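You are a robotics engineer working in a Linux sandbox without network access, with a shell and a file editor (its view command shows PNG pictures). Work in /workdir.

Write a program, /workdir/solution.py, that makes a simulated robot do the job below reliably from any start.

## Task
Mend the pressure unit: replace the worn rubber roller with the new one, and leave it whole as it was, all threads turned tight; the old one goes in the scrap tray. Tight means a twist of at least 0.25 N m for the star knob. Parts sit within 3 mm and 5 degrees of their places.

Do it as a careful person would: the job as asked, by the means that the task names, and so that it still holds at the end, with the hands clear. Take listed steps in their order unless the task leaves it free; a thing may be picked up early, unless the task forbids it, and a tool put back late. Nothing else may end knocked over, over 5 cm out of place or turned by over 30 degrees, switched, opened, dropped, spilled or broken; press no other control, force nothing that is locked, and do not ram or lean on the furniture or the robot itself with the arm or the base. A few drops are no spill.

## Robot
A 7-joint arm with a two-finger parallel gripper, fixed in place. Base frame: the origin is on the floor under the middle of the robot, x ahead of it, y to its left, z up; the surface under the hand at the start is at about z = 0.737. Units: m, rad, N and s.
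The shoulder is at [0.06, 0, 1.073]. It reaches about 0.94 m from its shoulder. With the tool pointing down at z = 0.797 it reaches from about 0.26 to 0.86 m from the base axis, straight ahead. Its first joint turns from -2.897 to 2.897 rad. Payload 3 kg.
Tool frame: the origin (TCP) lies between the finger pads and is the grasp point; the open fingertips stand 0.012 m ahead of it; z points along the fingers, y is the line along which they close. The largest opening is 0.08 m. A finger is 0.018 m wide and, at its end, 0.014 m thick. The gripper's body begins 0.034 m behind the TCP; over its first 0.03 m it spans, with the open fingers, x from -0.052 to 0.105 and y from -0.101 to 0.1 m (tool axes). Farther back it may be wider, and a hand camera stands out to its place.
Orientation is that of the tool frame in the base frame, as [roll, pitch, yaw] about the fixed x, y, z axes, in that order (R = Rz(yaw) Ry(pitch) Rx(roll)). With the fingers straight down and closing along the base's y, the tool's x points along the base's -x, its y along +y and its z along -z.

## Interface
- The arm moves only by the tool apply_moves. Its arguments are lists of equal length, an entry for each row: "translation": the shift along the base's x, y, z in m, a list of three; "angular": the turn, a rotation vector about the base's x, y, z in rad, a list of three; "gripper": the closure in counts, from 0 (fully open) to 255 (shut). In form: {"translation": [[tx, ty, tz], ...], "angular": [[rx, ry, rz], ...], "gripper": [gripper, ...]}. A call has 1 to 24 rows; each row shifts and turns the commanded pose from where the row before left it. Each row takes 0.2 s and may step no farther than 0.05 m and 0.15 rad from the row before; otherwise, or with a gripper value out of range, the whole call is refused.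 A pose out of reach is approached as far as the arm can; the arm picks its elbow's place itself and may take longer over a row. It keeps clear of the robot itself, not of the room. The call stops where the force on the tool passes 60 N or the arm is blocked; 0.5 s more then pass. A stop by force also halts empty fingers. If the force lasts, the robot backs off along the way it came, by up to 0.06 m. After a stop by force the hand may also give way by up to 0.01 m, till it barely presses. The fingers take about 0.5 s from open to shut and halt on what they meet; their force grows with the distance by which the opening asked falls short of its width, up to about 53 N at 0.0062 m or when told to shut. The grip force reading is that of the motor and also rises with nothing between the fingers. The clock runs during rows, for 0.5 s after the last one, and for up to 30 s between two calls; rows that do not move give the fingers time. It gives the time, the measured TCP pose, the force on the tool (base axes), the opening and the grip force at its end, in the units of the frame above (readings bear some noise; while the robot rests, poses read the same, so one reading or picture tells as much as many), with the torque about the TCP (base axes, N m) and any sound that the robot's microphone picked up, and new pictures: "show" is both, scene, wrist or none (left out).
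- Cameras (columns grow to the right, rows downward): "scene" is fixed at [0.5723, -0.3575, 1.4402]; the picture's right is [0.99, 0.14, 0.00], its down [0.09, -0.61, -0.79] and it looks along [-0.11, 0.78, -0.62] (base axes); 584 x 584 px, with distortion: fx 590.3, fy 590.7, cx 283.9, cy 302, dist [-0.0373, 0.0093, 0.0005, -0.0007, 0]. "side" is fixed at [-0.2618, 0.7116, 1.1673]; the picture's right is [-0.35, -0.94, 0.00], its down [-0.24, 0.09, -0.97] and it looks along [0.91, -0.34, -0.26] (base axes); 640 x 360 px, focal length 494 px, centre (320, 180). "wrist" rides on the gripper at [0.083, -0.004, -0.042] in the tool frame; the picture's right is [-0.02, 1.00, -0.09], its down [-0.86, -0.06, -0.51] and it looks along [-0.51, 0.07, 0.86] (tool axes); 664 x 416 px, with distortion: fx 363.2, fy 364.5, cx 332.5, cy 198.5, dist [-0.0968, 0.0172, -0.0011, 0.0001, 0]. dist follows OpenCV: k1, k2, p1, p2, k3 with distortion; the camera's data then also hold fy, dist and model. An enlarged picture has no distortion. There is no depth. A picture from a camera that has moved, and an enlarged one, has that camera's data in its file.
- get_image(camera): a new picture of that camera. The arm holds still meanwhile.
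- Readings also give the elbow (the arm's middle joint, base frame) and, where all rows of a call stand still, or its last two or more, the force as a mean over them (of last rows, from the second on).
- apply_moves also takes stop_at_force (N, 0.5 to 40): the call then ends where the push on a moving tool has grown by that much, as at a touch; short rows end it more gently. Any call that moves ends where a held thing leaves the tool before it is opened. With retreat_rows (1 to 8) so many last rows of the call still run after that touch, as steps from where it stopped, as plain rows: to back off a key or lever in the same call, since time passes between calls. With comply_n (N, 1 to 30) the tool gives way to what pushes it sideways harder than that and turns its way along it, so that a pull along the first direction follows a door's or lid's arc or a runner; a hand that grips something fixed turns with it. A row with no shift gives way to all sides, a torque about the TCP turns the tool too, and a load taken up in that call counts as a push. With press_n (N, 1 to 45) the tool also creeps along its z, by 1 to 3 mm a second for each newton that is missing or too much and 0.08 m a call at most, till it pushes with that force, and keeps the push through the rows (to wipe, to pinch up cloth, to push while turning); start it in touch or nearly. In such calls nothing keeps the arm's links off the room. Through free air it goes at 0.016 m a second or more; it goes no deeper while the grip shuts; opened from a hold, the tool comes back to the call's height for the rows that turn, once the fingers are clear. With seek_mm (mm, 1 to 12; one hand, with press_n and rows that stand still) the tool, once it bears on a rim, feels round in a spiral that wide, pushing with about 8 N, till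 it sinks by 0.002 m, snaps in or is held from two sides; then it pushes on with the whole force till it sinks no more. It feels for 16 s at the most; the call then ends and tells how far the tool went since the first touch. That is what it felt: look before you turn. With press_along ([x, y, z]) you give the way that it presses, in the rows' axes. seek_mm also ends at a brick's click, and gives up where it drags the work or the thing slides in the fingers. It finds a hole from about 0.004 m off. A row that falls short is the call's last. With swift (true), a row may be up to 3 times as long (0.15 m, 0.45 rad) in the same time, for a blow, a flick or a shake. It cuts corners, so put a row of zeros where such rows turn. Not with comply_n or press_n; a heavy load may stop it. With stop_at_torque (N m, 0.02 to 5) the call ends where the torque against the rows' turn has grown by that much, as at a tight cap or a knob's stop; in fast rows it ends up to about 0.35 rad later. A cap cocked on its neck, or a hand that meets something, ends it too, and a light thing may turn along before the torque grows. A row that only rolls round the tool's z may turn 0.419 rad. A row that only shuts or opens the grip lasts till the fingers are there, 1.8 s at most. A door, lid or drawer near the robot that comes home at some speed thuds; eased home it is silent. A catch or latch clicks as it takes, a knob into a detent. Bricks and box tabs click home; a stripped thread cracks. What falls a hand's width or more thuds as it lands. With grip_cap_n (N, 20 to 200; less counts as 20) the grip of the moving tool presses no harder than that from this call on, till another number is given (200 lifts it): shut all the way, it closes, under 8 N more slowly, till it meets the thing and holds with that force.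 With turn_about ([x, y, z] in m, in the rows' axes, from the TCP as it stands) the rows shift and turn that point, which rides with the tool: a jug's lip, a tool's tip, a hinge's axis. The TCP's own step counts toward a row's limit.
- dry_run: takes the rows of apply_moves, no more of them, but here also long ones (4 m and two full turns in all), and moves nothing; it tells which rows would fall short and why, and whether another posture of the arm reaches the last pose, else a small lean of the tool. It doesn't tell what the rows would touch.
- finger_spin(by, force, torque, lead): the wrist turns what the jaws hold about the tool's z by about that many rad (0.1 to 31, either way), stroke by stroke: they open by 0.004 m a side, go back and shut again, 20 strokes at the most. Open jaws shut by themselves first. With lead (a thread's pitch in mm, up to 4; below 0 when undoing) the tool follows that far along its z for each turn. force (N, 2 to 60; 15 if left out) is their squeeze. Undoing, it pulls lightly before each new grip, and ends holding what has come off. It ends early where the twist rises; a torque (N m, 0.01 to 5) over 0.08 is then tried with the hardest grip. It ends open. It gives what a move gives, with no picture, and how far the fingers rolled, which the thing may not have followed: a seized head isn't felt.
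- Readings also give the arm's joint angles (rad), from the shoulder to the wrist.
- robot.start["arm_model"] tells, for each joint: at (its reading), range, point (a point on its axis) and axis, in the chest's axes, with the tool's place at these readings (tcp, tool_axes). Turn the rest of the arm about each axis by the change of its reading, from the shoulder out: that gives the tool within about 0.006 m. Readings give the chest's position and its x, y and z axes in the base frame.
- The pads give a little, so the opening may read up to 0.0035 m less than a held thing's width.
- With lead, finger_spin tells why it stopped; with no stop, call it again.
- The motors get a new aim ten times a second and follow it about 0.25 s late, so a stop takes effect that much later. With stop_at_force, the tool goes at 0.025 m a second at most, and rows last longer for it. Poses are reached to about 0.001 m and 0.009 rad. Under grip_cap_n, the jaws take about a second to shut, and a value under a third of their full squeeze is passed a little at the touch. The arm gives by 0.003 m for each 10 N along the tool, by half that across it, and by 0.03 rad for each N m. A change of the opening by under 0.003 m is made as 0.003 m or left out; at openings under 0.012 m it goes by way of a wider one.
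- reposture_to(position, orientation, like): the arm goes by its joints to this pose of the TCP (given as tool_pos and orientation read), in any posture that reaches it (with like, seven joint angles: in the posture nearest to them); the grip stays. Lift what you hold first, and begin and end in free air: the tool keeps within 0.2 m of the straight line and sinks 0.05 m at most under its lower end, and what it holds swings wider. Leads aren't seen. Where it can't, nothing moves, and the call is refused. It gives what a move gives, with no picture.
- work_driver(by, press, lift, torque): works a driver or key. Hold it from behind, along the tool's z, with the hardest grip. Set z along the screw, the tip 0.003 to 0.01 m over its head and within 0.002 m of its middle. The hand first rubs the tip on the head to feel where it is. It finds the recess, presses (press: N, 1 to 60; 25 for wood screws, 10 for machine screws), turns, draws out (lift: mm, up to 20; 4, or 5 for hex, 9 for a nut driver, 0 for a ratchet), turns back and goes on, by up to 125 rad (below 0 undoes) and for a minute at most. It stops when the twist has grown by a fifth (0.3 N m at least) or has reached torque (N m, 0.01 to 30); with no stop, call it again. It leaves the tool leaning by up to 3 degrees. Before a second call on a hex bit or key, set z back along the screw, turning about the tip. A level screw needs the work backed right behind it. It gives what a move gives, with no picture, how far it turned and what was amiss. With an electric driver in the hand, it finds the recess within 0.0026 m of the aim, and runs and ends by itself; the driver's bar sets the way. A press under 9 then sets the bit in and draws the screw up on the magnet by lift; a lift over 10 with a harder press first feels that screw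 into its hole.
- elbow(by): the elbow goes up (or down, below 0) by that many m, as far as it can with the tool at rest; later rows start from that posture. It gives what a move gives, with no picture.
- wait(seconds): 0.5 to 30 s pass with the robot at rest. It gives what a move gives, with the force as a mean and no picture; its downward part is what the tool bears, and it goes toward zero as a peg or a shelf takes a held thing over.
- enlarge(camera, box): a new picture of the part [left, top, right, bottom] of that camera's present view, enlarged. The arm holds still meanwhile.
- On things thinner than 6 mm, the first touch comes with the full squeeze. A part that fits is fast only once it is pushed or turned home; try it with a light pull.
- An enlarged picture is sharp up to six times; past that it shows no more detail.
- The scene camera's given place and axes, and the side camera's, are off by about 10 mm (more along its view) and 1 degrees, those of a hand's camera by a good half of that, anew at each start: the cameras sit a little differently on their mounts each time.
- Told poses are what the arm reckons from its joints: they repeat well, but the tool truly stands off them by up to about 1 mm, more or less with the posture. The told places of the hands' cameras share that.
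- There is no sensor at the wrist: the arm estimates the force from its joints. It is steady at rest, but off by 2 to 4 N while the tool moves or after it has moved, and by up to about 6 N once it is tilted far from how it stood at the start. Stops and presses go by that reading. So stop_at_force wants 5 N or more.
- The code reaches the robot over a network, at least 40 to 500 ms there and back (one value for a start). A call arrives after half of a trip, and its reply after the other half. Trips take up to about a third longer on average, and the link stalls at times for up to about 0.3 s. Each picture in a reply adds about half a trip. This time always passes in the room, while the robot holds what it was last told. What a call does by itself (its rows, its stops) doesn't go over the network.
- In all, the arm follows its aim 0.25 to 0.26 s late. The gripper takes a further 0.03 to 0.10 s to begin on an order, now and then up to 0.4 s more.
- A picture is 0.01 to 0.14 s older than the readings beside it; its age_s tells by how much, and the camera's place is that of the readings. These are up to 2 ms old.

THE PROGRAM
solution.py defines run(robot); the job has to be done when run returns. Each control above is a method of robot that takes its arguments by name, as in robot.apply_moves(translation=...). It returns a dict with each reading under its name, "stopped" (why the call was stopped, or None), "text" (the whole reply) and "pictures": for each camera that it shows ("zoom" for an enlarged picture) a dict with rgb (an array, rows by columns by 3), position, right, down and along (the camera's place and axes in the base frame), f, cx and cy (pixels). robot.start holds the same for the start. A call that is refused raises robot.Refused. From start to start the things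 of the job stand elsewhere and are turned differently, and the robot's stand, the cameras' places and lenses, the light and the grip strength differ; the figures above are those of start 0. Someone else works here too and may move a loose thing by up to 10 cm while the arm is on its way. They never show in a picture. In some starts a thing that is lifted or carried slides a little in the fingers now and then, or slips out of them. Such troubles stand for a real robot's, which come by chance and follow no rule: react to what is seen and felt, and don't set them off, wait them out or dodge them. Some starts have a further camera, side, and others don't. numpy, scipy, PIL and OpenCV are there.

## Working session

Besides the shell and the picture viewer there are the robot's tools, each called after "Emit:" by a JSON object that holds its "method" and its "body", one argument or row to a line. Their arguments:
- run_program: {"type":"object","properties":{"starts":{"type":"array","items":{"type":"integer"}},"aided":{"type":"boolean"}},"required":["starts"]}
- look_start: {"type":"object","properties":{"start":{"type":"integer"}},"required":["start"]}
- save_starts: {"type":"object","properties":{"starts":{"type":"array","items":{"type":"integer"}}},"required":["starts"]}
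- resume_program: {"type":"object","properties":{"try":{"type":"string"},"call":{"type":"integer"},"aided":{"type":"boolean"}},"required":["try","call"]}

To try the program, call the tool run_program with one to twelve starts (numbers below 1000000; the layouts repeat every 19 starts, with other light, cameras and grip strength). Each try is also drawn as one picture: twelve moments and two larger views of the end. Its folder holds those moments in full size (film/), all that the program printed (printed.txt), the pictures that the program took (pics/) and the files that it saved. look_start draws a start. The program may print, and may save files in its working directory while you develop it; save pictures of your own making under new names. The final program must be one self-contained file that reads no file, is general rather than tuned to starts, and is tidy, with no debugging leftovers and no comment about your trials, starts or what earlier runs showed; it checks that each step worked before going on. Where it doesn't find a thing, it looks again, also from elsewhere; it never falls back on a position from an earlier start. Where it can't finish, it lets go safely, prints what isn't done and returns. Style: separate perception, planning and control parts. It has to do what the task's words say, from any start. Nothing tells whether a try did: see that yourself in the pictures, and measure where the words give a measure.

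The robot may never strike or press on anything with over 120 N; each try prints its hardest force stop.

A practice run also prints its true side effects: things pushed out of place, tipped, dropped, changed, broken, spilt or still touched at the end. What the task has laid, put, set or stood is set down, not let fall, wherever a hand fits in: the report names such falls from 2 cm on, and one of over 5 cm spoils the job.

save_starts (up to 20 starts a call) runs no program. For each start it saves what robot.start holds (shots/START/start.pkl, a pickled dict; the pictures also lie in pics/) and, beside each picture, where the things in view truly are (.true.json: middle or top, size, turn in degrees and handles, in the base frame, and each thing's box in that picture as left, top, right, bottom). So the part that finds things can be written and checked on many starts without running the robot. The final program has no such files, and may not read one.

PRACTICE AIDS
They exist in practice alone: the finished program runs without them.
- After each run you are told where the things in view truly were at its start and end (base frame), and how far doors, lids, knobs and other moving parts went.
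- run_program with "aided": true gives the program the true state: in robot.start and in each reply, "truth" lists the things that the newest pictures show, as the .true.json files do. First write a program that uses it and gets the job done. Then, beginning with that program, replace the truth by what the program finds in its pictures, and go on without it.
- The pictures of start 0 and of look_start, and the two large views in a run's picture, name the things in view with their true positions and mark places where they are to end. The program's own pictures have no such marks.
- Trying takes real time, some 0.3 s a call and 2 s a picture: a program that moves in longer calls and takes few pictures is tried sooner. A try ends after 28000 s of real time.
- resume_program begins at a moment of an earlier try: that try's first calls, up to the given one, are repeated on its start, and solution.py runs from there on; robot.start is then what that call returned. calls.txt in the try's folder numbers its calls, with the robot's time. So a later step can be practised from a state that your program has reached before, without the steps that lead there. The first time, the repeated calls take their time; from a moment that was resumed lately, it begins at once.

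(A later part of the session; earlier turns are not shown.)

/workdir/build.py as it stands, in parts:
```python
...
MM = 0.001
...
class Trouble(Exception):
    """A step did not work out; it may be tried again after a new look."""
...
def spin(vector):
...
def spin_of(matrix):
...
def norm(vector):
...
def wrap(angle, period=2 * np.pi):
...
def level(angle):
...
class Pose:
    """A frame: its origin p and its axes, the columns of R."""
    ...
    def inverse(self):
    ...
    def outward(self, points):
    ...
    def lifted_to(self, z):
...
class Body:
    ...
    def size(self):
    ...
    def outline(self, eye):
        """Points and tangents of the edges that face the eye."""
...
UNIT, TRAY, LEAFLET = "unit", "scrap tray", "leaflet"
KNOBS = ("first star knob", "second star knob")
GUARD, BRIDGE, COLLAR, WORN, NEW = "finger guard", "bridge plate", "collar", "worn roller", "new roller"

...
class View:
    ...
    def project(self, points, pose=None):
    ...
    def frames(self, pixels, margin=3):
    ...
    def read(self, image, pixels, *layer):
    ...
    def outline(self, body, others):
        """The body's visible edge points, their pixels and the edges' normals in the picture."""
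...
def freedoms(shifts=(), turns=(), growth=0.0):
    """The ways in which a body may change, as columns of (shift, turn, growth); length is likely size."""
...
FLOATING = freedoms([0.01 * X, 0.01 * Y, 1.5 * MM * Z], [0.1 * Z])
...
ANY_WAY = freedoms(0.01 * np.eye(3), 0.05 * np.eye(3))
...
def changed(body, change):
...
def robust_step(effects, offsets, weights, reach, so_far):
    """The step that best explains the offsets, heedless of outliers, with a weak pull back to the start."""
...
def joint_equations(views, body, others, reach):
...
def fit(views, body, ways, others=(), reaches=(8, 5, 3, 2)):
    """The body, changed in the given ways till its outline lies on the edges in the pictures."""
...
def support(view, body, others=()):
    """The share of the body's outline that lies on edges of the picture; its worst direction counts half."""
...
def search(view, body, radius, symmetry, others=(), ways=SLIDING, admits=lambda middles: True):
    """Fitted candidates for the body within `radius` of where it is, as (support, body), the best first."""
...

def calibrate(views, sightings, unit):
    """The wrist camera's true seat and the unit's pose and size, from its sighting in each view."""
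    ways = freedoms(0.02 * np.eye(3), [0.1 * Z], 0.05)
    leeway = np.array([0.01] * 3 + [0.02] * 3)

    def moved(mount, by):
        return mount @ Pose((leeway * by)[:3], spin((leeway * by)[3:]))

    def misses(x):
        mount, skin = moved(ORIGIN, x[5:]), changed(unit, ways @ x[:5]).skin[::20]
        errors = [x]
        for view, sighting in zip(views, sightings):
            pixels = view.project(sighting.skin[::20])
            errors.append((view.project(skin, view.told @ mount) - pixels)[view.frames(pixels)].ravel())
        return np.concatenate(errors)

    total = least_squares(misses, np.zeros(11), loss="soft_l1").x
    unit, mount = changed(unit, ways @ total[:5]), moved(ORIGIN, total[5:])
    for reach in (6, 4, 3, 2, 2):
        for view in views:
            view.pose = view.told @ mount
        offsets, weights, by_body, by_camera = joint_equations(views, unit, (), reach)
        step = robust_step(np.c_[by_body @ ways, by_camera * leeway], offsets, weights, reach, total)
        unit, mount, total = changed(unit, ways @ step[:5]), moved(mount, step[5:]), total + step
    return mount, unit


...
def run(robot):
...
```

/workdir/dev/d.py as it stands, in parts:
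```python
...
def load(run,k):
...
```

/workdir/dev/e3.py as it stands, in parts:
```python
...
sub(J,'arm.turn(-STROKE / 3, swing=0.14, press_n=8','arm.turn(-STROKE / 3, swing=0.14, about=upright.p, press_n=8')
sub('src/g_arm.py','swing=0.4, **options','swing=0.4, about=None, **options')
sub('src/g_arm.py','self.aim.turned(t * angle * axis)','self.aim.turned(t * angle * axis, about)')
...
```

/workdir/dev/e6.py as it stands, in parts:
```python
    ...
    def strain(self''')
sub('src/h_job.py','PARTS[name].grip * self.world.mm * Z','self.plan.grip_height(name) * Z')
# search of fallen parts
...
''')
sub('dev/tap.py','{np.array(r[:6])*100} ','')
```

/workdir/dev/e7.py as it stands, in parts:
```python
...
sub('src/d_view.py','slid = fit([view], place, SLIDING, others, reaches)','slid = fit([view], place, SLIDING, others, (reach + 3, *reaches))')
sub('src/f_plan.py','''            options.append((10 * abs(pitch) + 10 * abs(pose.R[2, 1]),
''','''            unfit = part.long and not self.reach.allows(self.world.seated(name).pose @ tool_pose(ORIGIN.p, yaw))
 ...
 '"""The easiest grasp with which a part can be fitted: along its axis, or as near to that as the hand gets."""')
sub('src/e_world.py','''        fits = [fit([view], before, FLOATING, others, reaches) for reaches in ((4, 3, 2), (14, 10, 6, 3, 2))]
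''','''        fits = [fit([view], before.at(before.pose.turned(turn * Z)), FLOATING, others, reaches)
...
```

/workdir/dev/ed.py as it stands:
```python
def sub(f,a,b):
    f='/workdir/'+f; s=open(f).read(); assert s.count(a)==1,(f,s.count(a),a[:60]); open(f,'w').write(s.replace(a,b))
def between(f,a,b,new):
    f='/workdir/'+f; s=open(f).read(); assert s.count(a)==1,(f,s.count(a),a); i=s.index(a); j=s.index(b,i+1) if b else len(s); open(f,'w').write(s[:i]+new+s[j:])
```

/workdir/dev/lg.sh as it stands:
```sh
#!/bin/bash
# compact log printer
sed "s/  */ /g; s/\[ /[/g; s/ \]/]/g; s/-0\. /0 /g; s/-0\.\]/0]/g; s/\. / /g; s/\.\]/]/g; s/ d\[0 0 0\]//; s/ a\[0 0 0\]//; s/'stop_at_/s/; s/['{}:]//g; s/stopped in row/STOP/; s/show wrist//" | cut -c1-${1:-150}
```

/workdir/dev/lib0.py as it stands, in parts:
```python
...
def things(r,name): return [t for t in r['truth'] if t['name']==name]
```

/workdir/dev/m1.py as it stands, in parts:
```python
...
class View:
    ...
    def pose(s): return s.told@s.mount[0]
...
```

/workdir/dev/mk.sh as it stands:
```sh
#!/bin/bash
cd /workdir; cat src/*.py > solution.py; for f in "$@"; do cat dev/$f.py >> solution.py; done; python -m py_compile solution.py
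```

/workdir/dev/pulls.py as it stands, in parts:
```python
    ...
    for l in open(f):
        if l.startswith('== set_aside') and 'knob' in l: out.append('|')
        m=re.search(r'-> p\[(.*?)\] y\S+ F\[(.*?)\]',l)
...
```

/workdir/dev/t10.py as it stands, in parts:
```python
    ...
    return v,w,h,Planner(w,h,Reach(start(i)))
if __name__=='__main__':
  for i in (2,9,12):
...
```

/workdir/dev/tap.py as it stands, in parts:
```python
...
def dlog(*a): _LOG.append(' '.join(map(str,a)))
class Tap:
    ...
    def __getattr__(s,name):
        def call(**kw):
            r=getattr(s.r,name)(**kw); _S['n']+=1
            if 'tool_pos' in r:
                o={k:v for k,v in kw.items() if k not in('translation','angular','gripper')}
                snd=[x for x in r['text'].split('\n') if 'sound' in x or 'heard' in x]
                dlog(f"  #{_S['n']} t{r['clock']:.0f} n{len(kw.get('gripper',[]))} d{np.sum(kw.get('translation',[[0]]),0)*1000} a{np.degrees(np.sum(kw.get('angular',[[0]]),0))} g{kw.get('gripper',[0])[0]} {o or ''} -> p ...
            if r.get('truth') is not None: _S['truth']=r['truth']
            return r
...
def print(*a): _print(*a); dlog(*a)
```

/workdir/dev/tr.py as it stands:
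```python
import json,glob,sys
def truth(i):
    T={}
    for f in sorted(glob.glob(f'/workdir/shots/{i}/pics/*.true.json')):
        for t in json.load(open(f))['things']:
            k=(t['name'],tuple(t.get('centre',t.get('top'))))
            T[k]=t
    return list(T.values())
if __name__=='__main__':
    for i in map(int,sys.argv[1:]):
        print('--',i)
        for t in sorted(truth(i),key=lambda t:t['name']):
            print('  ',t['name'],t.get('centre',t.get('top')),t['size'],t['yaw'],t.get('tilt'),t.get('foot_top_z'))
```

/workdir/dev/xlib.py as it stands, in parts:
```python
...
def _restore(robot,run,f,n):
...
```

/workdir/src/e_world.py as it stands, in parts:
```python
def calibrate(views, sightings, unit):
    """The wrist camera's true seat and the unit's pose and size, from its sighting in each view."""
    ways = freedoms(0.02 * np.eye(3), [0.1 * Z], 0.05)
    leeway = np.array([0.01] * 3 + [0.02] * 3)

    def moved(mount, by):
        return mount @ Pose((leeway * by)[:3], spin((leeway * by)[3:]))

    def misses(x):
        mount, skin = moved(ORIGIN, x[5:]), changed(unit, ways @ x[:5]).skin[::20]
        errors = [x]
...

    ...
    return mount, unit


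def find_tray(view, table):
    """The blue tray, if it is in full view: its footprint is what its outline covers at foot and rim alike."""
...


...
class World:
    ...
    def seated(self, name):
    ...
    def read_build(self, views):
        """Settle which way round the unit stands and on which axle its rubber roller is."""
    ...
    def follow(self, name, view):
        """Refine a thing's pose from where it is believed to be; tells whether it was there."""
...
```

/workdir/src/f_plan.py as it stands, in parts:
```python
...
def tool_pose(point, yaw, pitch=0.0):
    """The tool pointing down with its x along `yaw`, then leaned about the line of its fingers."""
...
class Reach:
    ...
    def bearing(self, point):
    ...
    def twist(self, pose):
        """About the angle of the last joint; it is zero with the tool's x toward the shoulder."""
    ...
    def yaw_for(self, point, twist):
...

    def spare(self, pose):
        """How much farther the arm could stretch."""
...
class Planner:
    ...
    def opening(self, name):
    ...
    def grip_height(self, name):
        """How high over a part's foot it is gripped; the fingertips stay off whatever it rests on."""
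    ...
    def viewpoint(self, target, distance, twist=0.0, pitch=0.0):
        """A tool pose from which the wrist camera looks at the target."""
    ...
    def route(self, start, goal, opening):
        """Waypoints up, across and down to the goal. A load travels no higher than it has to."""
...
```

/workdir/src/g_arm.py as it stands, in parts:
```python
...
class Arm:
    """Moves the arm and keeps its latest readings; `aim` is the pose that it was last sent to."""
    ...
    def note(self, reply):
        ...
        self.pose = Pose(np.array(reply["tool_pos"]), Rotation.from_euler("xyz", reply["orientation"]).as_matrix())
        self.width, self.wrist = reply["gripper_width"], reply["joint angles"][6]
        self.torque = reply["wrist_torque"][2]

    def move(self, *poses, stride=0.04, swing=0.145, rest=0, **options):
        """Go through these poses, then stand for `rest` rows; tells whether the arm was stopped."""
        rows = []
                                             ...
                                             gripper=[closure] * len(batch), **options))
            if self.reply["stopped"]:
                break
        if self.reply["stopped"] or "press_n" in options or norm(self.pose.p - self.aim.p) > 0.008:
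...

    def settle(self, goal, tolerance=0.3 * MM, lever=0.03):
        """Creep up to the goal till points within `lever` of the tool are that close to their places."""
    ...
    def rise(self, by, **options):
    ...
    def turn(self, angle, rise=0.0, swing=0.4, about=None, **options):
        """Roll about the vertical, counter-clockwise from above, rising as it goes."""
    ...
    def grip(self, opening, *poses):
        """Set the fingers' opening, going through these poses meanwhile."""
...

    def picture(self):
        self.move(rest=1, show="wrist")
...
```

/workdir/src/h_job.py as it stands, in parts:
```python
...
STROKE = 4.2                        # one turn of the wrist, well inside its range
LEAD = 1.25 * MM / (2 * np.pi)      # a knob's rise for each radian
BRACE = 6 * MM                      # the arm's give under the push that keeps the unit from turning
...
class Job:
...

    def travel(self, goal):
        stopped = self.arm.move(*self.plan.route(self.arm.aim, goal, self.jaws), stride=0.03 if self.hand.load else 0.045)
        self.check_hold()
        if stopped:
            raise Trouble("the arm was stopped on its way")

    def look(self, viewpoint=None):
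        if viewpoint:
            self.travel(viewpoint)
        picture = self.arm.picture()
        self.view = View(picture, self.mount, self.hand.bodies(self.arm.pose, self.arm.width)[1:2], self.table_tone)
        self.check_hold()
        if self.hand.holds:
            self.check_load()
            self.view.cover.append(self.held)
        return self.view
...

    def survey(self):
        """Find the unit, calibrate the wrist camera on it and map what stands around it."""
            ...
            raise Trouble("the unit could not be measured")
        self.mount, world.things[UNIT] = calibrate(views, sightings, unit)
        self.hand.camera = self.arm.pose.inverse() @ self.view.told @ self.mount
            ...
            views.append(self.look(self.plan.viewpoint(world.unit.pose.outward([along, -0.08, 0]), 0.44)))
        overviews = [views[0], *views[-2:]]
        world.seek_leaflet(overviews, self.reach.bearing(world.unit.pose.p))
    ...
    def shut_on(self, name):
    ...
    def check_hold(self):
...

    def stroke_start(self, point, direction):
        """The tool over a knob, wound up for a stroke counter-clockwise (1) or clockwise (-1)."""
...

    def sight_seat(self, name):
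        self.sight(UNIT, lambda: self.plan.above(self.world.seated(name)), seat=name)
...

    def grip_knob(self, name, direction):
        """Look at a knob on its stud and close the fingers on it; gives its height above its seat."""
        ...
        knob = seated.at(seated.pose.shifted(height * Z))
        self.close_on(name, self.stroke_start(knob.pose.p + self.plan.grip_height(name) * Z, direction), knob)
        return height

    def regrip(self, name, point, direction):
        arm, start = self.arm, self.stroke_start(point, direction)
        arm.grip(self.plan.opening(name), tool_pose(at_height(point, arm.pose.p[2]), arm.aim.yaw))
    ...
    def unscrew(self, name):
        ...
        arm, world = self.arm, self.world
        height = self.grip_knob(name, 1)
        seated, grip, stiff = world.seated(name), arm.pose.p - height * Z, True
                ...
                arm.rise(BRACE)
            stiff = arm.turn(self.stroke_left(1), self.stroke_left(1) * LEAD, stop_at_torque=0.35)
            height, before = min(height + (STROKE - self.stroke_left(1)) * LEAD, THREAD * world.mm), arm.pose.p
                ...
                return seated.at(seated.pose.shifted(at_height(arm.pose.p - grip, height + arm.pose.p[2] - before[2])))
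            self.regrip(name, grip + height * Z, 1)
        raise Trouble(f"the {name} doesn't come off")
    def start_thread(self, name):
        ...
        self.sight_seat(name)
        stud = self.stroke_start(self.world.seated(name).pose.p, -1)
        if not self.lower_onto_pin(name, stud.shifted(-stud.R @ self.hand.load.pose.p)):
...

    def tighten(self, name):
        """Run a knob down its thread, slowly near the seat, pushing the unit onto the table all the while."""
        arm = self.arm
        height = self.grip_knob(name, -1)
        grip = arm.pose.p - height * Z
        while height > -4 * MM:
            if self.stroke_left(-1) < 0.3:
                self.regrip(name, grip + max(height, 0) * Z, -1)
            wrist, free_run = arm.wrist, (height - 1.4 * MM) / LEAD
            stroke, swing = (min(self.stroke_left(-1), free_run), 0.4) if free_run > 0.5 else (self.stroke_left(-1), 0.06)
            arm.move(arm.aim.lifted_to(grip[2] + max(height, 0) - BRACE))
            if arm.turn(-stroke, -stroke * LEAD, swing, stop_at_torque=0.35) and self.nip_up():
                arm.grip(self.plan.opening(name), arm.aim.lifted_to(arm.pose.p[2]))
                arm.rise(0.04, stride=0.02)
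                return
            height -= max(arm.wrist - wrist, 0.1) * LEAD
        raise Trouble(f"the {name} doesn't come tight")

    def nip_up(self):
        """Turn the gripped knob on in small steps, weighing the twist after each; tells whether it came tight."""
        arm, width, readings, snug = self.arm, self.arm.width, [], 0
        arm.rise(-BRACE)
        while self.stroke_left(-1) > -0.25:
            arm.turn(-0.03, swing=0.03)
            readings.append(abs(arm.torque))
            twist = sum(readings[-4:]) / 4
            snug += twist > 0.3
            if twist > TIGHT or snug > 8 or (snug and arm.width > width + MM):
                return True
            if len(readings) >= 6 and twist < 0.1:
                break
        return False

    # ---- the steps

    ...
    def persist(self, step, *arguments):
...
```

View /workdir/view/a.png

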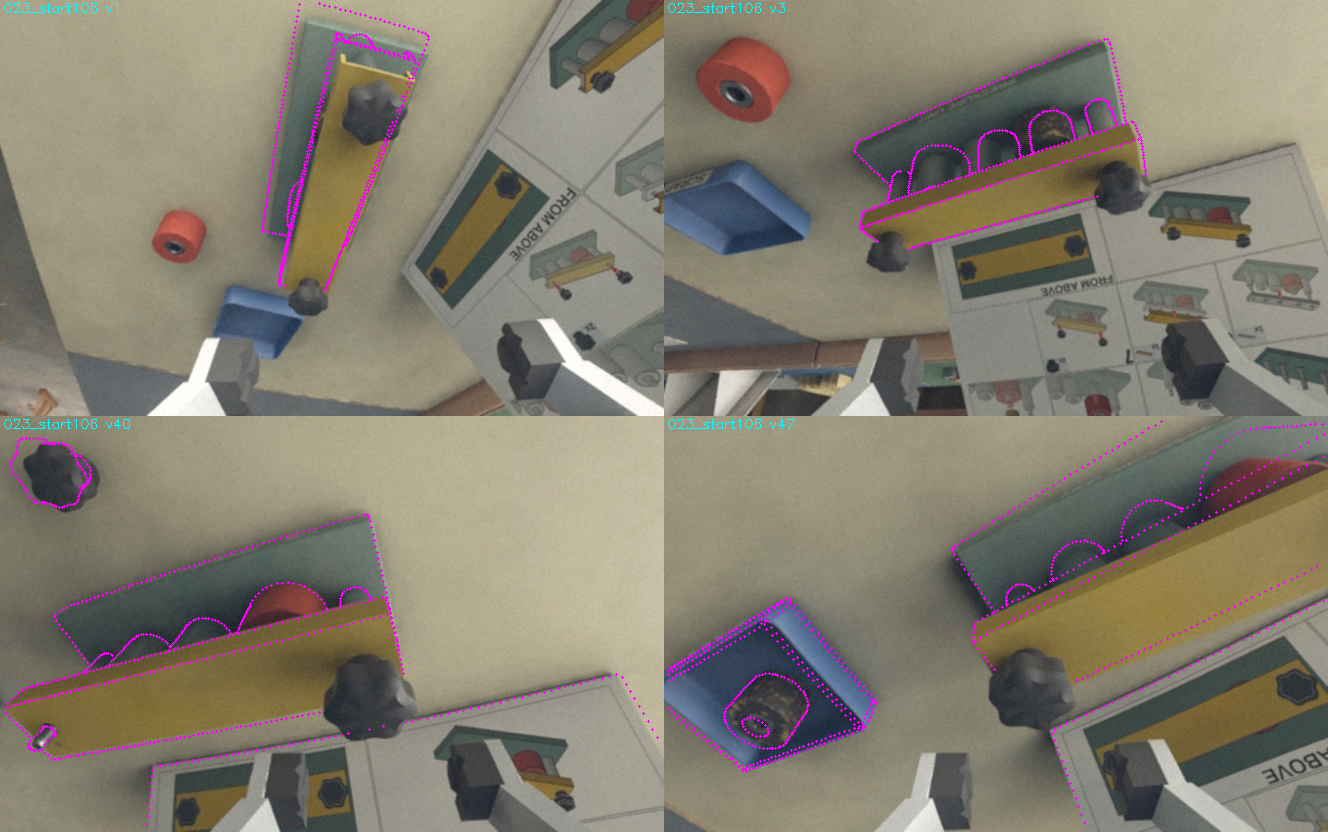

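```bash
cd /workdir && cat > dev/t15.py <<'E'
from d import *
import re
from multiprocessing import Pool
def polish(views,mount,unit,reaches):
    ways = freedoms(0.02 * np.eye(3), [0.1 * Z], 0.05); leeway = np.array([0.01] * 3 + [0.02] * 3); total=np.r_[np.zeros(5),mount.p/0.01,spin_of(mount.R)/0.02]
    for reach in reaches:
        for view in views: view.pose = view.told @ mount
        offsets, weights, by_body, by_camera = joint_equations(views, unit, (), reach)
        step = robust_step(np.c_[by_body @ ways, by_camera * leeway], offsets, weights, reach, total)
        unit, mount, total = changed(unit, ways @ step[:5]), mount @ Pose((leeway * step[5:])[:3], spin((leeway * step[5:])[3:])), total + step
    return mount,unit
def one(run):
    i=int(run.split('start')[1]); L=open(f'/workdir/runs/{run}/log.txt').read()
    n=len(re.findall(r'\n  v\d+',L.split('calibrate')[0])); m=len(re.findall(r'\n  v\d+',L.split('== set_aside')[0]))
    V=[load(run,k) for k in range(m+1)]; u=V[m].world.unit; mount=Pose(*V[m].st['mount'])
    T=[t for f in glob.glob(f'/workdir/shots/{i%19}/pics/*true.json') for t in (lambda x:x['things'] if isinstance(x,dict) else x)(json.load(open(f))) if t['name']=='bridge plate'][0]
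    out=[run[4:].ljust(9)]
    def rep(mount,u):
        for v in V: v.pose=v.told@mount
        c=fit([V[m]],u,FLOATING,(),(6,4,3,2)); k=np.array([-0.093,0,0.09])
        out.append(f"| s{u.scale/(T['size'][0]/0.226):.3f} {((u.pose.p-T['centre'])[:2]*1000).round(1)} y{wrap(np.degrees(u.pose.yaw)-T['yaw'],180):.1f} q{np.mean([support(v,u) for v in V[:n]]):.2f} c{norm(c.pose.outward(k)-u.pose.outward(k))*1000:.1f}")
    rep(mount,u)
    rep(*polish(V[:n],mount,u,(8,6,6,4,4,3,3,2,2,2)))
    return ' '.join(out)
if __name__=='__main__':
    for r in Pool(2).map(one,[d.split('/')[-1] for d in sorted(glob.glob('/workdir/runs/023_*')+glob.glob('/workdir/runs/019_*')) if '107' not in d]): print(r)
E
cd dev && time python t15.py
```

```text
start11   | s0.994 [-1.1  0.3] y-0.1 q0.82 c1.1 | s0.994 [-1.   0.3] y-0.1 q0.82 c1.1
start13   | s0.996 [ 0.9 -0.5] y-0.2 q0.84 c0.5 | s0.997 [ 0.9 -0.5] y-0.2 q0.85 c0.4
start14   | s0.995 [ 0.4 -0.3] y-0.4 q0.78 c1.1 | s0.995 [ 0.4 -0.3] y-0.4 q0.78 c1.1
start16   | s0.996 [-0.   0.1] y-0.6 q0.84 c1.2 | s0.995 [-0.   0.1] y-0.6 q0.84 c1.3
start17   | s0.998 [ 0.1 -0.2] y0.4 q0.78 c0.6 | s0.998 [ 0.1 -0.2] y0.4 q0.78 c0.6
start18   | s0.993 [-0.6 -0.7] y-0.5 q0.78 c1.0 | s0.994 [-0.6 -0.7] y-0.5 q0.78 c0.9
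start22   | s0.997 [0.4 0.1] y0.2 q0.79 c0.6 | s0.999 [ 0.5 -0. ] y0.1 q0.82 c0.2
start8    | s0.998 [-0.2 -1. ] y0.6 q0.80 c1.0 | s0.999 [-0.2 -1. ] y0.6 q0.80 c1.1
start100  | s0.994 [-0.1 -0.2] y0.2 q0.78 c0.7 | s0.995 [-0.1 -0.2] y0.2 q0.78 c0.6
start101  | s0.996 [-0.2  0.7] y0.2 q0.76 c0.6 | s0.995 [-0.2  0.8] y0.3 q0.80 c0.8
start102  | s1.000 [1.1 0.6] y0.6 q0.72 c1.0 | s1.000 [1.1 0.6] y0.6 q0.72 c1.1
start103  | s0.995 [0.1 0.3] y0.3 q0.81 c1.0 | s0.993 [0.1 0.2] y0.2 q0.81 c1.3
start104  | s0.996 [-1.2  0.4] y1.3 q0.65 c2.0 | s0.994 [-1.1  0.3] y1.3 q0.66 c2.1
start105  | s1.003 [-0.6  0.2] y0.7 q0.78 c0.5 | s1.004 [-0.5  0.2] y0.7 q0.78 c0.6
start106  | s0.979 [-0.1 -0.1] y-0.0 q0.79 c2.0 | s0.980 [-0.1 -0.1] y-0.1 q0.78 c1.8
start108  | s0.999 [ 0.2 -0.4] y-0.3 q0.83 c0.8 | s0.999 [ 0.2 -0.4] y-0.3 q0.82 c0.8
start109  | s0.995 [ 0.3 -0.3] y-0.2 q0.79 c0.5 | s0.995 [ 0.3 -0.3] y-0.2 q0.79 c0.5
real	0m13.983s
user	0m25.182s
sys	0m0.651s
```

```bash
cd /workdir/dev && cat > t16.py <<'E'
from d import *
import re
for run in ('023_start104','023_start106','023_start102','023_start108'):
    L=open(f'/workdir/runs/{run}/log.txt').read()
    n=len(re.findall(r'\n  v\d+',L.split('calibrate')[0])); m=len(re.findall(r'\n  v\d+',L.split('== set_aside')[0]))
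    V=[load(run,k) for k in range(m+1)]; u=V[m].world.unit; mount=Pose(*V[m].st['mount']); print(run)
    for v in V:
        v.pose=v.told@mount; c=fit([v],u,ANY_WAY,(),(8,6,4,3,2,2))
        print(f"  {support(v,u):.2f} {support(v,c):.2f}",((c.middle-u.middle)*1000).round(1),np.degrees(spin_of(c.pose.R@u.pose.R.T)).round(1),((v.tool.inverse()@v.told).p*1000).round(1))
E
python t16.py | bash lg.sh
```

```text
023_start104
 0.76 0.76 [-0.3 0.6 -0.6] [-0.7 -0.2 -0.2] [84.7 -1.8 -42.3]
 0.69 0.84 [0 0.2 -0.6] [-0.7 -0.1 -0.1] [84.5 -2 -42.3]
 0.80 0.78 [0.1 0.1 -0.5] [-0.2 -0.3 -0.1] [84.7 -1.8 -42.5]
 0.37 0.87 [-1.4 -0.2 -0.7] [-0.7 0 0] [84.7 -1.9 -42.5]
 0.80 0.79 [-0.1 -0.1 0.4] [0.2 0.1 0.1] [84.4 -1.9 -42.6]
 0.51 0.76 [0.9 -1 -0.3] [0.6 -0.1 0] [84.6 -1.8 -42.3]
 0.63 0.82 [0.8 -0.6 0.1] [0.3 0.2 -0.2] [84.4 -1.7 -42.4]
 0.23 0.81 [-0.7 3.1 0.7] [-0.5 0.5 0.2] [84.7 -1.8 -42.7]
 0.12 0.80 [-3.3 -1.3 -0.5] [-0.5 0.4 0.1] [84.8 -1.9 -42.5]
 0.23 0.86 [1.6 0.6 0.3] [-0.4 -0.2 -0.2] [84.8 -2 -42.5]
023_start106
 0.69 0.71 [-0.2 0.3 0.9] [-0.3 0.1 -0.1] [83.7 3.2 -43.4]
 0.74 0.72 [0.1 0.3 -0.4] [0.3 -0.2 0.1] [83.7 2.8 -43.5]
 0.85 0.87 [0.1 -0.3 -0.5] [-0.4 -0.2 0] [83.8 2.9 -43.5]
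 0.78 0.80 [0.3 -0.2 0.2] [0 0.2 -0.1] [83.4 2.9 -43.5]
 0.82 0.78 [0.1 -0.1 -0.8] [0.5 0.2 0.1] [83.4 2.8 -43.4]
 0.84 0.86 [0 0 0.4] [-0.1 0.2 0.1] [83.6 2.7 -43.3]
 0.78 0.78 [-0.4 0.4 -1.3] [0.1 -0.5 -0.1] [83.4 2.9 -43.3]
 0.48 0.76 [-0.4 5.3 1.9] [0.3 0.1 0.1] [83.6 3 -43.3]
 0.28 0.68 [-3.8 -2.5 1.3] [0.4 0.3 0] [83.7 2.7 -43.1]
 0.29 0.78 [1.1 0.5 -2.5] [-0.2 0.5 -0.2] [83.4 2.9 -43.4]
023_start102
 0.69 0.70 [-0.1 0.3 -0.3] [-0.5 -0.1 -0.3] [91.4 -4.9 -43.3]
 0.72 0.71 [0.1 -0.1 -0.1] [-0.3 0 0] [91.8 -4.9 -43.6]
 0.74 0.76 [0.2 0 -0.4] [-0.3 -0.1 -0.1] [91.8 -4.7 -43.4]
 0.55 0.81 [-1.2 0.2 0.4] [-0.6 0.1 0] [91.9 -4.9 -43.5]
 0.75 0.76 [-0.2 0.5 -0.5] [-0.1 0.1 0.1] [91.3 -4.9 -43.3]
 0.82 0.78 [0 0.1 -0.2] [0.3 -0.2 0] [91.9 -4.7 -43.8]
 0.79 0.82 [0 -0.1 -0.1] [0.4 -0.3 -0.1] [91.6 -4.9 -43.3]
 0.31 0.77 [-0.7 1.5 1] [-0.2 0.6 0.3] [91.8 -5.1 -43.7]
 0.60 0.74 [-1.4 -0.6 0] [-0.5 0.1 -0.2] [91.9 -4.9 -43.6]
 0.20 0.80 [0.2 0.9 0.2] [-0.4 -0.3 -0.3] [91.9 -4.6 -43.5]
023_start108
 0.79 0.79 [0.2 0.2 -0.3] [0.3 0.4 0.1] [85.3 -5.9 -45.1]
 0.80 0.82 [0.3 0.3 -0.8] [-0.7 0.1 -0.3] [85.4 -6 -45]
 0.86 0.62 [0.3 0 -1.2] [-0.4 0.4 -0.1] [85.4 -6.2 -45.2]
 0.84 0.82 [0.4 -0.2 -0.5] [-0.1 0.6 0.2] [85.4 -6.4 -44.7]
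 0.88 0.90 [0.4 -0.9 0.1] [0.3 0.2 0.1] [85.5 -6.2 -45]
 0.84 0.83 [-0.2 0.1 -0.8] [0.4 -0.1 -0.1] [85.5 -6.6 -45.2]
 0.78 0.79 [-0.3 0.3 -0.2] [-0.3 -0.5 0.2] [85.4 -6.1 -45.2]
 0.69 0.76 [0.1 0 -1.9] [-0.8 0.2 -0.4] [85.5 -6.2 -45.4]
 0.68 0.77 [0.8 1 -0.5] [-0.1 0.8 0.1] [85.6 -6.2 -44.7]
 0.68 0.86 [-0.4 0.3 -0.9] [-0.3 0.3 -0.1] [85.6 -6 -45.2]
```

```bash
cd /workdir/dev && cat > t17.py <<'E'
from d import *
import re
from multiprocessing import Pool
def polish(views,mount,unit,reaches,lens=0):
    ways = freedoms(0.02 * np.eye(3), [0.1 * Z], 0.05); leeway = np.array([0.01] * 3 + [0.02] * 3); total=np.r_[np.zeros(5),mount.p/0.01,spin_of(mount.R)/0.02,0]
    for reach in reaches:
        for view in views: view.pose = view.told @ mount; view.focal=view.f0*(1+lens*total[11])
        offsets, weights, by_body, by_camera = joint_equations(views, unit, (), reach)
        bf=np.concatenate([np.sum((o[1]-v.centre)*o[2],1) for v in views for o in [v.outline(unit,())]])
        step = robust_step(np.c_[by_body @ ways, by_camera * leeway,bf*lens], offsets, weights, reach, total)
        unit, mount, total = changed(unit, ways @ step[:5]), mount @ Pose((leeway * step[5:11])[:3], spin((leeway * step[5:11])[3:])), total + step
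    return mount,unit,1+lens*total[11]
def one(run):
    i=int(run.split('start')[1]); L=open(f'/workdir/runs/{run}/log.txt').read()
    n=len(re.findall(r'\n  v\d+',L.split('calibrate')[0])); m=len(re.findall(r'\n  v\d+',L.split('== set_aside')[0]))
    V=[load(run,k) for k in range(m+1)]; u=V[m].world.unit; mount=Pose(*V[m].st['mount'])
    for v in V: v.f0=v.focal
    T=[t for f in glob.glob(f'/workdir/shots/{i%19}/pics/*true.json') for t in (lambda x:x['things'] if isinstance(x,dict) else x)(json.load(open(f))) if t['name']=='bridge plate'][0]
    out=[run[9:].ljust(3)]
    def rep(mount,u,f=1):
        for v in V: v.pose=v.told@mount; v.focal=v.f0*f
        c=fit([V[m]],u,FLOATING,(),(6,4,3,2)); k=np.array([-0.093,0,0.09])
        out.append(f"| s{u.scale/(T['size'][0]/0.226)*1000-1000:.0f} q{np.mean([support(v,u) for v in V])*100:.0f} c{norm(c.pose.outward(k)-u.pose.outward(k))*1000:.1f}"+(f" f{f*1000-1000:.0f}" if f!=1 else ''))
    rep(mount,u)
    rep(*polish(V[:m],mount,u,(8,6,6,4,4,3,3,2,2,2)))
    rep(*polish(V[:m],mount,u,(8,6,6,4,4,3,3,2,2,2),0.02))
    return ' '.join(out)
if __name__=='__main__':
    for r in Pool(2).map(one,[d.split('/')[-1] for d in sorted(glob.glob('/workdir/runs/023_*')+glob.glob('/workdir/runs/019_*')) if '107' not in d]): print(r)
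E
python t17.py
```

```text
11  | s-6 q71 c1.1 | s-2 q80 c0.4 | s-2 q81 c0.4 f0
13  | s-4 q81 c0.5 | s2 q84 c0.3 | s1 q84 c0.3 f-2
14  | s-5 q73 c1.1 | s0 q80 c0.6 | s-0 q81 c0.5 f-4
16  | s-4 q78 c1.2 | s0 q81 c0.7 | s-0 q81 c0.9 f-2
17  | s-2 q79 c0.6 | s2 q79 c0.4 | s0 q79 c0.7 f-3
18  | s-7 q71 c1.0 | s-4 q79 c0.5 | s-5 q79 c0.7 f-2
22  | s-3 q76 c0.6 | s1 q81 c0.2 | s-0 q80 c0.2 f-2
8   | s-2 q74 c1.0 | s-2 q81 c0.6 | s-2 q81 c0.7 f0
100 | s-6 q77 c0.7 | s-4 q78 c0.5 | s-4 q79 c0.9 f-5
101 | s-4 q75 c0.6 | s-1 q78 c0.4 | s-2 q81 c0.8 f-4
102 | s0 q62 c1.0 | s0 q71 c0.5 | s1 q72 c0.5 f2
103 | s-5 q77 c1.0 | s-0 q83 c0.4 | s-2 q81 c0.9 f-4
104 | s-4 q51 c2.0 | s-0 q61 c1.8 | s1 q61 c1.9 f7
105 | s3 q78 c0.5 | s1 q80 c0.2 | s1 q77 c0.5 f3
106 | s-21 q66 c2.0 | s-1 q76 c0.4 | s-3 q77 c0.6 f-5
108 | s-1 q78 c0.8 | s-1 q78 c0.9 | s-1 q79 c0.8 f1
109 | s-5 q77 c0.5 | s-2 q78 c0.6 | s-2 q79 c0.5 f-2
```

```bash
cd /workdir && cat > /tmp/e.py <<'E'
import sys; sys.path.insert(0,'/workdir/dev')
from ed import *
J='src/h_job.py'; P='src/f_plan.py'; W='src/e_world.py'; A='src/g_arm.py'
between(W,"def calibrate(views, sightings, unit):","def find_tray",'''UNIT_LEEWAY = freedoms(0.02 * np.eye(3), [0.1 * Z], 0.05)
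MOUNT_LEEWAY = np.array([0.01] * 3 + [0.02] * 3)


def mount_pose(error):
    """The camera's seat for an error that is given in multiples of its likely size."""
    return Pose((MOUNT_LEEWAY * error)[:3], spin((MOUNT_LEEWAY * error)[3:]))


def calibrate_roughly(views, sightings, unit):
    """The wrist camera's seat and the unit's pose and size that best agree with its sighting in each view."""
    def misses(x):
        mount, skin = mount_pose(x[5:]), changed(unit, UNIT_LEEWAY @ x[:5]).skin[::20]
        errors = [x]
        for view, sighting in zip(views, sightings):
            pixels = view.project(sighting.skin[::20])
            errors.append((view.project(skin, view.told @ mount) - pixels)[view.frames(pixels)].ravel())
        return np.concatenate(errors)

    best = least_squares(misses, np.zeros(11), loss="soft_l1").x
    return mount_pose(best[5:]), changed(unit, UNIT_LEEWAY @ best[:5])


def calibrate(views, mount, unit):
    """The camera's seat and the unit, changed till the unit's outline lies on the edges in all views."""
    total = np.r_[np.zeros(5), np.r_[mount.p, spin_of(mount.R)] / MOUNT_LEEWAY]
    for reach in (8, 6, 6, 4, 4, 3, 3, 2, 2, 2):
        for view in views:
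            view.pose = view.told @ mount
        offsets, weights, by_body, by_camera = joint_equations(views, unit, (), reach)
        step = robust_step(np.c_[by_body @ UNIT_LEEWAY, by_camera * MOUNT_LEEWAY], offsets, weights, reach, total)
        total += step
        mount, unit = mount_pose(total[5:]), changed(unit, UNIT_LEEWAY @ step[:5])
    return mount, unit


''')
between(J,"        self.mount, world.things[UNIT] = calibrate(","        overviews = ",'''        self.recalibrate(views, *calibrate_roughly(views, sightings, unit))
        world.read_build(views)
        for along in (-0.22, 0.22):
            views.append(self.look(self.plan.viewpoint(world.unit.pose.outward([along, -0.08, 0]), 0.44)))
        self.recalibrate(views, self.mount, world.unit)
''')
sub(J,"    def survey(self):",'''    def recalibrate(self, views, mount, unit):
        self.mount, self.world.things[UNIT] = calibrate(views, mount, unit)
        self.hand.camera = self.arm.pose.inverse() @ self.view.told @ self.mount
        self.world.table = self.world.unit.foot

    def survey(self):''')
between(J,"    def travel(self, goal):","    def look(",'''    def travel(self, goal):
        """Go through free air to the goal, with the elbow up so that the arm keeps its reach."""
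        arm = self.arm
        for attempt in range(3):
            if attempt or self.reach.sideways(arm.elbow, arm.pose) > 0.12:
                arm.raise_elbow()
            stopped = arm.move(*self.plan.route(arm.aim, goal, self.jaws), stride=0.03 if self.hand.load else 0.045)
            self.check_hold()
            if not stopped:
                return
            if not arm.fell_short:
                break
        raise Trouble("the arm was stopped on its way")

''')
sub(P,"    def spare(self, pose):",'''    def sideways(self, elbow, pose):
        """How far the elbow has swung out of the upright plane through shoulder and tool."""
        return abs((elbow - self.shoulder) @ level(self.bearing(pose.p) + np.pi / 2))

    def spare(self, pose):''')
sub(A,'''        self.width, self.wrist = reply["gripper_width"], reply["joint angles"][6]
        self.torque = reply["wrist_torque"][2]
''','''        self.width, self.torque, self.elbow = reply["gripper_width"], reply["wrist_torque"][2], np.array(reply["elbow"])
        self.fell_short = any(key.startswith("out of reach") for key in reply)
''')
sub(A,'''tells whether the arm was stopped."""''','''tells whether the arm was stopped or fell well short."""''')
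between(A,'''            if self.reply["stopped"]:
                break''',"    def settle",'''            if self.reply["stopped"] or self.fell_short:
                break
        miss = self.aim.inverse() @ self.pose
        astray = norm(miss.p) > 0.008 or norm(spin_of(miss.R)) > 0.08
        if self.reply["stopped"] or self.fell_short or "press_n" in options or astray:
            self.aim = self.pose
        return bool(self.reply["stopped"]) or (self.fell_short and astray)

''')
sub(A,"    def picture(self):",'''    def run_down(self, angle, pitch, torque):
        """Spin the gripped thing clockwise down its thread and open; tells whether the twist rose to `torque`."""
        self.note(self.robot.finger_spin(by=angle, lead=pitch / MM, torque=torque))
        self.aim, self.opening = self.pose, self.width
        return bool(self.reply["stopped"])

    def raise_elbow(self):
        self.note(self.robot.elbow(by=0.3))
        self.aim = self.pose

    def picture(self):''')
between(J,"LEAD = 1.25","HOME = ",'''PITCH = 1.25 * MM                   # a knob's rise for each turn
LEAD = PITCH / (2 * np.pi)          # the same for each radian
BRACE = 6 * MM                      # the arm's give under the push that steadies the unit on the table
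SNUG = 0.18                         # a twist, in N m, that shows a knob is seated but can't yet turn the unit
TIGHT = 0.45                        # the twist aimed at; the margin over 0.25 covers the reading's error
''')
between(J,"    def stroke_start(self, point, direction):","    def sight_seat",'''    def wound_up(self, point, angle):
        """The tool over a knob, with the wrist wound up for a counter-clockwise stroke through this angle."""
        return tool_pose(point, self.reach.yaw_for(point, self.reach.middle_twist + angle / 2))

    def stroke_left(self):
        return STROKE / 2 + self.reach.twist(self.arm.aim) - self.reach.middle_twist

''')
sub(J,"def grip_knob(self, name, direction):","def grip_knob(self, name, stroke):")
sub(J,"self.stroke_start(knob.pose.p + self.plan.grip_height(name) * Z, direction)","self.wound_up(knob.pose.p + self.plan.grip_height(name) * Z, stroke)")
sub(J,"""    def regrip(self, name, point, direction):
        arm, start = self.arm, self.stroke_start(point, direction)""","""    def regrip(self, name, point):
        arm, start = self.arm, self.wound_up(point, STROKE)""")
sub(J,"self.grip_knob(name, 1)","self.grip_knob(name, STROKE)")
sub(J,"self.regrip(name, grip + height * Z, 1)","self.regrip(name, grip + height * Z)")
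sub(J,"stud = self.stroke_start(self.world.seated(name).pose.p, -1)","stud = self.wound_up(self.world.seated(name).pose.p, -STROKE)")
between(J,"    def tighten(self, name):","    # ---- the steps",'''    def tighten(self, name):
        """Run a knob down its thread, two turns between looks, and nip it up on its seat."""
        arm = self.arm
        for _ in range(8):
            self.grip_knob(name, 0)
            tight = arm.run_down(4 * np.pi, PITCH * self.world.unit.scale, SNUG) and self.nip_up(name)
            arm.grip(self.plan.opening(name), arm.aim.lifted_to(arm.pose.p[2]))
            arm.rise(0.04, stride=0.02)
            if tight:
                return
        raise Trouble(f"the {name} doesn't come tight")

    def nip_up(self, name):
        """Turn a seated knob on in small steps, pushing the unit onto the table; tells whether it came tight.

        It is tight once the twist reads high, the fingers begin to slip, or the whole unit begins to turn along.
        """
        arm, world, twists = self.arm, self.world, []
        self.shut_on(name)
        arm.rise(-BRACE)
        world.follow(UNIT, self.look())
        width, yaw = arm.width, world.unit.pose.yaw
        arm.turn(-0.14, swing=0.05)
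        for _ in range(16):
            arm.turn(-0.04, swing=0.05)
            twists.append(abs(arm.torque))
            steady = world.follow(UNIT, self.look()) and wrap(yaw - world.unit.pose.yaw) < 0.045
            if sum(twists[-3:]) / 3 > TIGHT or arm.width > width + MM or not steady:
                return True
        return False

''')
s=open('/workdir/'+J).read().replace("stroke_left(1)","stroke_left()"); open('/workdir/'+J,'w').write(s)
sub('dev/tap.py',"(r['stopped'] or '')[:90],snd or '')","(r['stopped'] or '')[:90],snd or '',name if name!='apply_moves' else '',*[f'{k[:9]}={v}'[:110] for k,v in r.items() if k[:8] in('out of r','fingers ')],f\"e{_S['job'].reach.sideways(np.array(r['elbow']),Pose(np.array(r['tool_pos']),None))*100:.0f}\" if 'job' in _S else '')")
E
python /tmp/e.py; grep -E "== refit first" runs/023_start10[03]/log.txt; cat > dev/x1.py <<'E'
def _run(robot):
    run,n=('023_start103',258) if robot.start['tool_pos'][1]<0.56 else ('023_start100',313)
    import glob; n=int([l for l in open(f'/workdir/runs/{run}/log.txt') if '== refit first' in l][0].split()[-3])
    j=_restore(robot,run,f'state{n}.pkl',n); a=j.arm
    for k in KNOBS: j.persist(j.refit,k)
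_pic0=Arm.picture
def _pic1(a):
    p=_pic0(a); T=_S['truth']; b=[t['yaw'] for t in T if 'base' in t['name'] or 'guard' in t['name']]; K=[t for t in T if 'knob' in t['name'] and norm(a.pose.p-t['centre'])<0.03]
    if b and K: dlog('  rel',K[0]['yaw']-b[-1],b[-1])
    return p
Arm.picture=_pic1
E
dev/mk.sh tap xlib x1; grep -B4 -E "== refit first" runs/023_start10[03]/log.txt | grep "#" | cut -c1-160
```

```text
runs/023_start100/log.txt:== refit first star knob call 313 t 581
runs/023_start103/log.txt:== refit first star knob call 262 t 505
```

```bash
cd /workdir && grep -h -E "#313 " runs/023_start100/log.txt | cut -c1-140; grep -h "#262 " runs/023_start103/log.txt | cut -c1-140
```

```text
  #313 t581 n1 d[0. 0. 0.] a[0. 0. 0.] g74 {'show': 'wrist'} -> p[174.9 615.3 853.9] y-100.6 F[-1.3 -1.7  3.4] T0.03 w56.4 q0.20  
  #262 t505 n1 d[0. 0. 0.] a[0. 0. 0.] g76 {'show': 'wrist'} -> p[165.2 544.4 896.1] y-100.8 F[ 1.4 -0.1 -2.3] T-0.08 w55.9 q0.20  
```

Emit:
{"method": "resume_program", "body": {
  "try": "023_start100",
  "call": 313,
  "aided": true
}}

```text
start 100: the program ran to its end; ended at 1030 s after 117 calls; force stops 0; side effects: none; picture: runs/029_start100/film.png
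truly, at the start (base frame, m): new roller middle [0.386, 0.622, 0.749], turned -45.0 degrees; steel roller middle [0.184, 0.614, 0.774], turned 3.0 degrees; steel roller middle [0.23, 0.617, 0.774], turned 3.0 degrees; bridge plate middle [0.176, 0.614, 0.806], turned 3.0 degrees; finger guard middle [0.176, 0.614, 0.806], turned 3.0 degrees; star knob middle [0.082, 0.609, 0.829], turned -161.0 degrees; star knob middle [0.27, 0.619, 0.828], turned 3.0 degrees; worn rubber roller middle [0.126, 0.611, 0.767], turned 3.0 degrees; scrap top [0.531, 0.594, 0.735], turned -11.0 degrees; roller base middle [0.176, 0.614, 0.779], turned 3.0 degrees
truly, at the end (base frame, m): new roller middle [0.129, 0.625, 0.767], turned -84.0 degrees; steel roller middle [0.187, 0.62, 0.774], turned -5.0 degrees; steel roller middle [0.232, 0.616, 0.774], turned -5.0 degrees; bridge plate middle [0.179, 0.621, 0.806], turned -5.0 degrees; finger guard middle [0.179, 0.621, 0.806], turned -5.0 degrees; star knob middle [0.085, 0.629, 0.828], turned -45.0 degrees; star knob middle [0.272, 0.613, 0.828], turned 116.0 degrees; worn rubber roller middle [0.535, 0.608, 0.754], turned 60.0 degrees; scrap top [0.531, 0.594, 0.735], turned -11.0 degrees; roller base middle [0.179, 0.621, 0.779], turned -5.0 degrees; scrap tray middle [0.531, 0.594, 0.747], turned -11.0 degrees; roller leaflet middle [0.289, 0.93, 0.864], turned 11.0 degrees
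The first star knob isn't seen where it was; looking for it.
cpu 7 calls 430 pics 28
```

```bash
cd /workdir && cat > dev/nip.py <<'E'
import re,glob,sys
for f in sorted(sum((glob.glob(f'/workdir/runs/{r}_*/log.txt') for r in sys.argv[1:]),[])):
    s=open(f).read()
    for sec in s.split('\n==')[1:]:
        h=sec.split('\n')[0]
        if 'star knob' not in h or 'refit' not in h: continue
        ev=[]; nip=False; y0=None
        for l in sec.split('\n'):
            m=re.search(r' T(-?[\d.]+) w([\d.]+) q(-?[\d.]+)',l)
            if 'height_on_pin' in l: ev.append('h'+l.split()[-1]); nip=False
            if 'finger_spin' in l:
                nip='twist' in l; ev.append('S'+re.search(r'fingers r=(\S+)',l)[1][:4]+('!' if nip else '')); y0=None
            c=re.search(r'convincing unit (\w+) q(\S+).* y(\S+)',l)
            if nip and c:
                y0=float(c[3]) if y0 is None else y0; ev.append(('' if c[1]=='True' else 'F')+f"({y0-float(c[3]):.1f})")
            if nip and m and re.search(r'a\[.* -(2\.3|8\.) *\]',l): ev.append(m[1].replace('0.','.'))
            if nip and l.startswith('  rel'): ev.append('r'+l.split()[1][:-2])
        print(f.split('/')[-2][9:],' '.join(ev).replace(' (','(').replace('(0.0)','').replace('(-0.0)',''))
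E
python dev/nip.py 029; grep -E "finger_spin|elbow|out of" runs/029_start100/log.txt | bash dev/lg.sh 190 | cut -d' ' -f2,3,10-; grep "convincing unit" runs/029_start100/log.txt | awk '{printf "%s ",$5}'
```

```text
100 h5.87 S12.5 h3.37 S12.5 h1.25 S8.39! r132 .22 .39 r123(1.0) .43 r122(1.6) .24 r121(3.6)(3.5) h-0.71
#342 t679 lead np.float64(1.19261071681545), torque 0.18 -> p[82.6 612.6 839.7] y-47.4 F[0.5 -1.1 4.7] T-0.1 w54.5 q-0.45 finger_spin fingers r=12.566
#350 t742 lead np.float64(1.19261071681545), torque 0.18 -> p[83 614 837.4] y-47.5 F[0.1 -1.9 3.1] T-0.07 w54.3 q-0.45 finger_spin fingers r=12.566 e9
#359 t791 lead np.float64(1.19261071681545), torque 0.18 -> p[83.4 614 835.7] y-144.9 F[2.5 -2.8 1.9] T-0.16 w54.3 q1.09 the twist at the wrist rose t
#397 t897 lead np.float64(1.19261071681545), torque 0.18 -> p[271.7 612.3 839.9] y-64.8 F[1.9 -0.6 4.7] T-0.15 w54.3 q-0.56 finger_spin fingers r=12.5
#407 t962 lead np.float64(1.19261071681545), torque 0.18 -> p[272.5 611 837.3] y-64.7 F[-0.5 -0.4 2.7] T-0.08 w54.3 q-0.55 finger_spin fingers r=12.56
#416 t1014 lead np.float64(1.19261071681545), torque 0.18 -> p[272.4 611.2 836.1] y-162.7 F[1.8 -1.2 4.1] T-0.31 w54.5 q0.96 the twist at the wrist ro
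q0.70 q0.73 q0.72 q0.74 q0.82 q0.80 q0.80 q0.77 q0.76 q0.63 q0.72 q0.63 q0.66 q0.96 q0.92 q1.00 q0.91 q0.65 
```

```bash
cd /workdir && sed -i "s/s=open(f).read()$/s='\\\\n'+open(f).read()/" dev/nip.py && python dev/nip.py 029; sed -i 's/lead=pitch \/ MM/lead=float(pitch \/ MM)/' src/g_arm.py; grep -o " e[0-9]*$" runs/029_start100/log.txt | sort | uniq -c | tr '\n' ' '; dev/mk.sh tap
```

```text
100 h5.14 S12.5 h2.8 S12.5 h0.54 S8.22! r-30 .28 .24 r-38(1.1) .39 r-40(1.8) .36 r-41(3.0)(3.3) h-1.09
100 h5.87 S12.5 h3.37 S12.5 h1.25 S8.39! r132 .22 .39 r123(1.0) .43 r122(1.6) .24 r121(3.6)(3.5) h-0.71
      6  e0       7  e1       2  e10       7  e11       6  e13       9  e15       6  e3      13  e4       4  e5      30  e6       4  e7       2  e8      21  e9 
```

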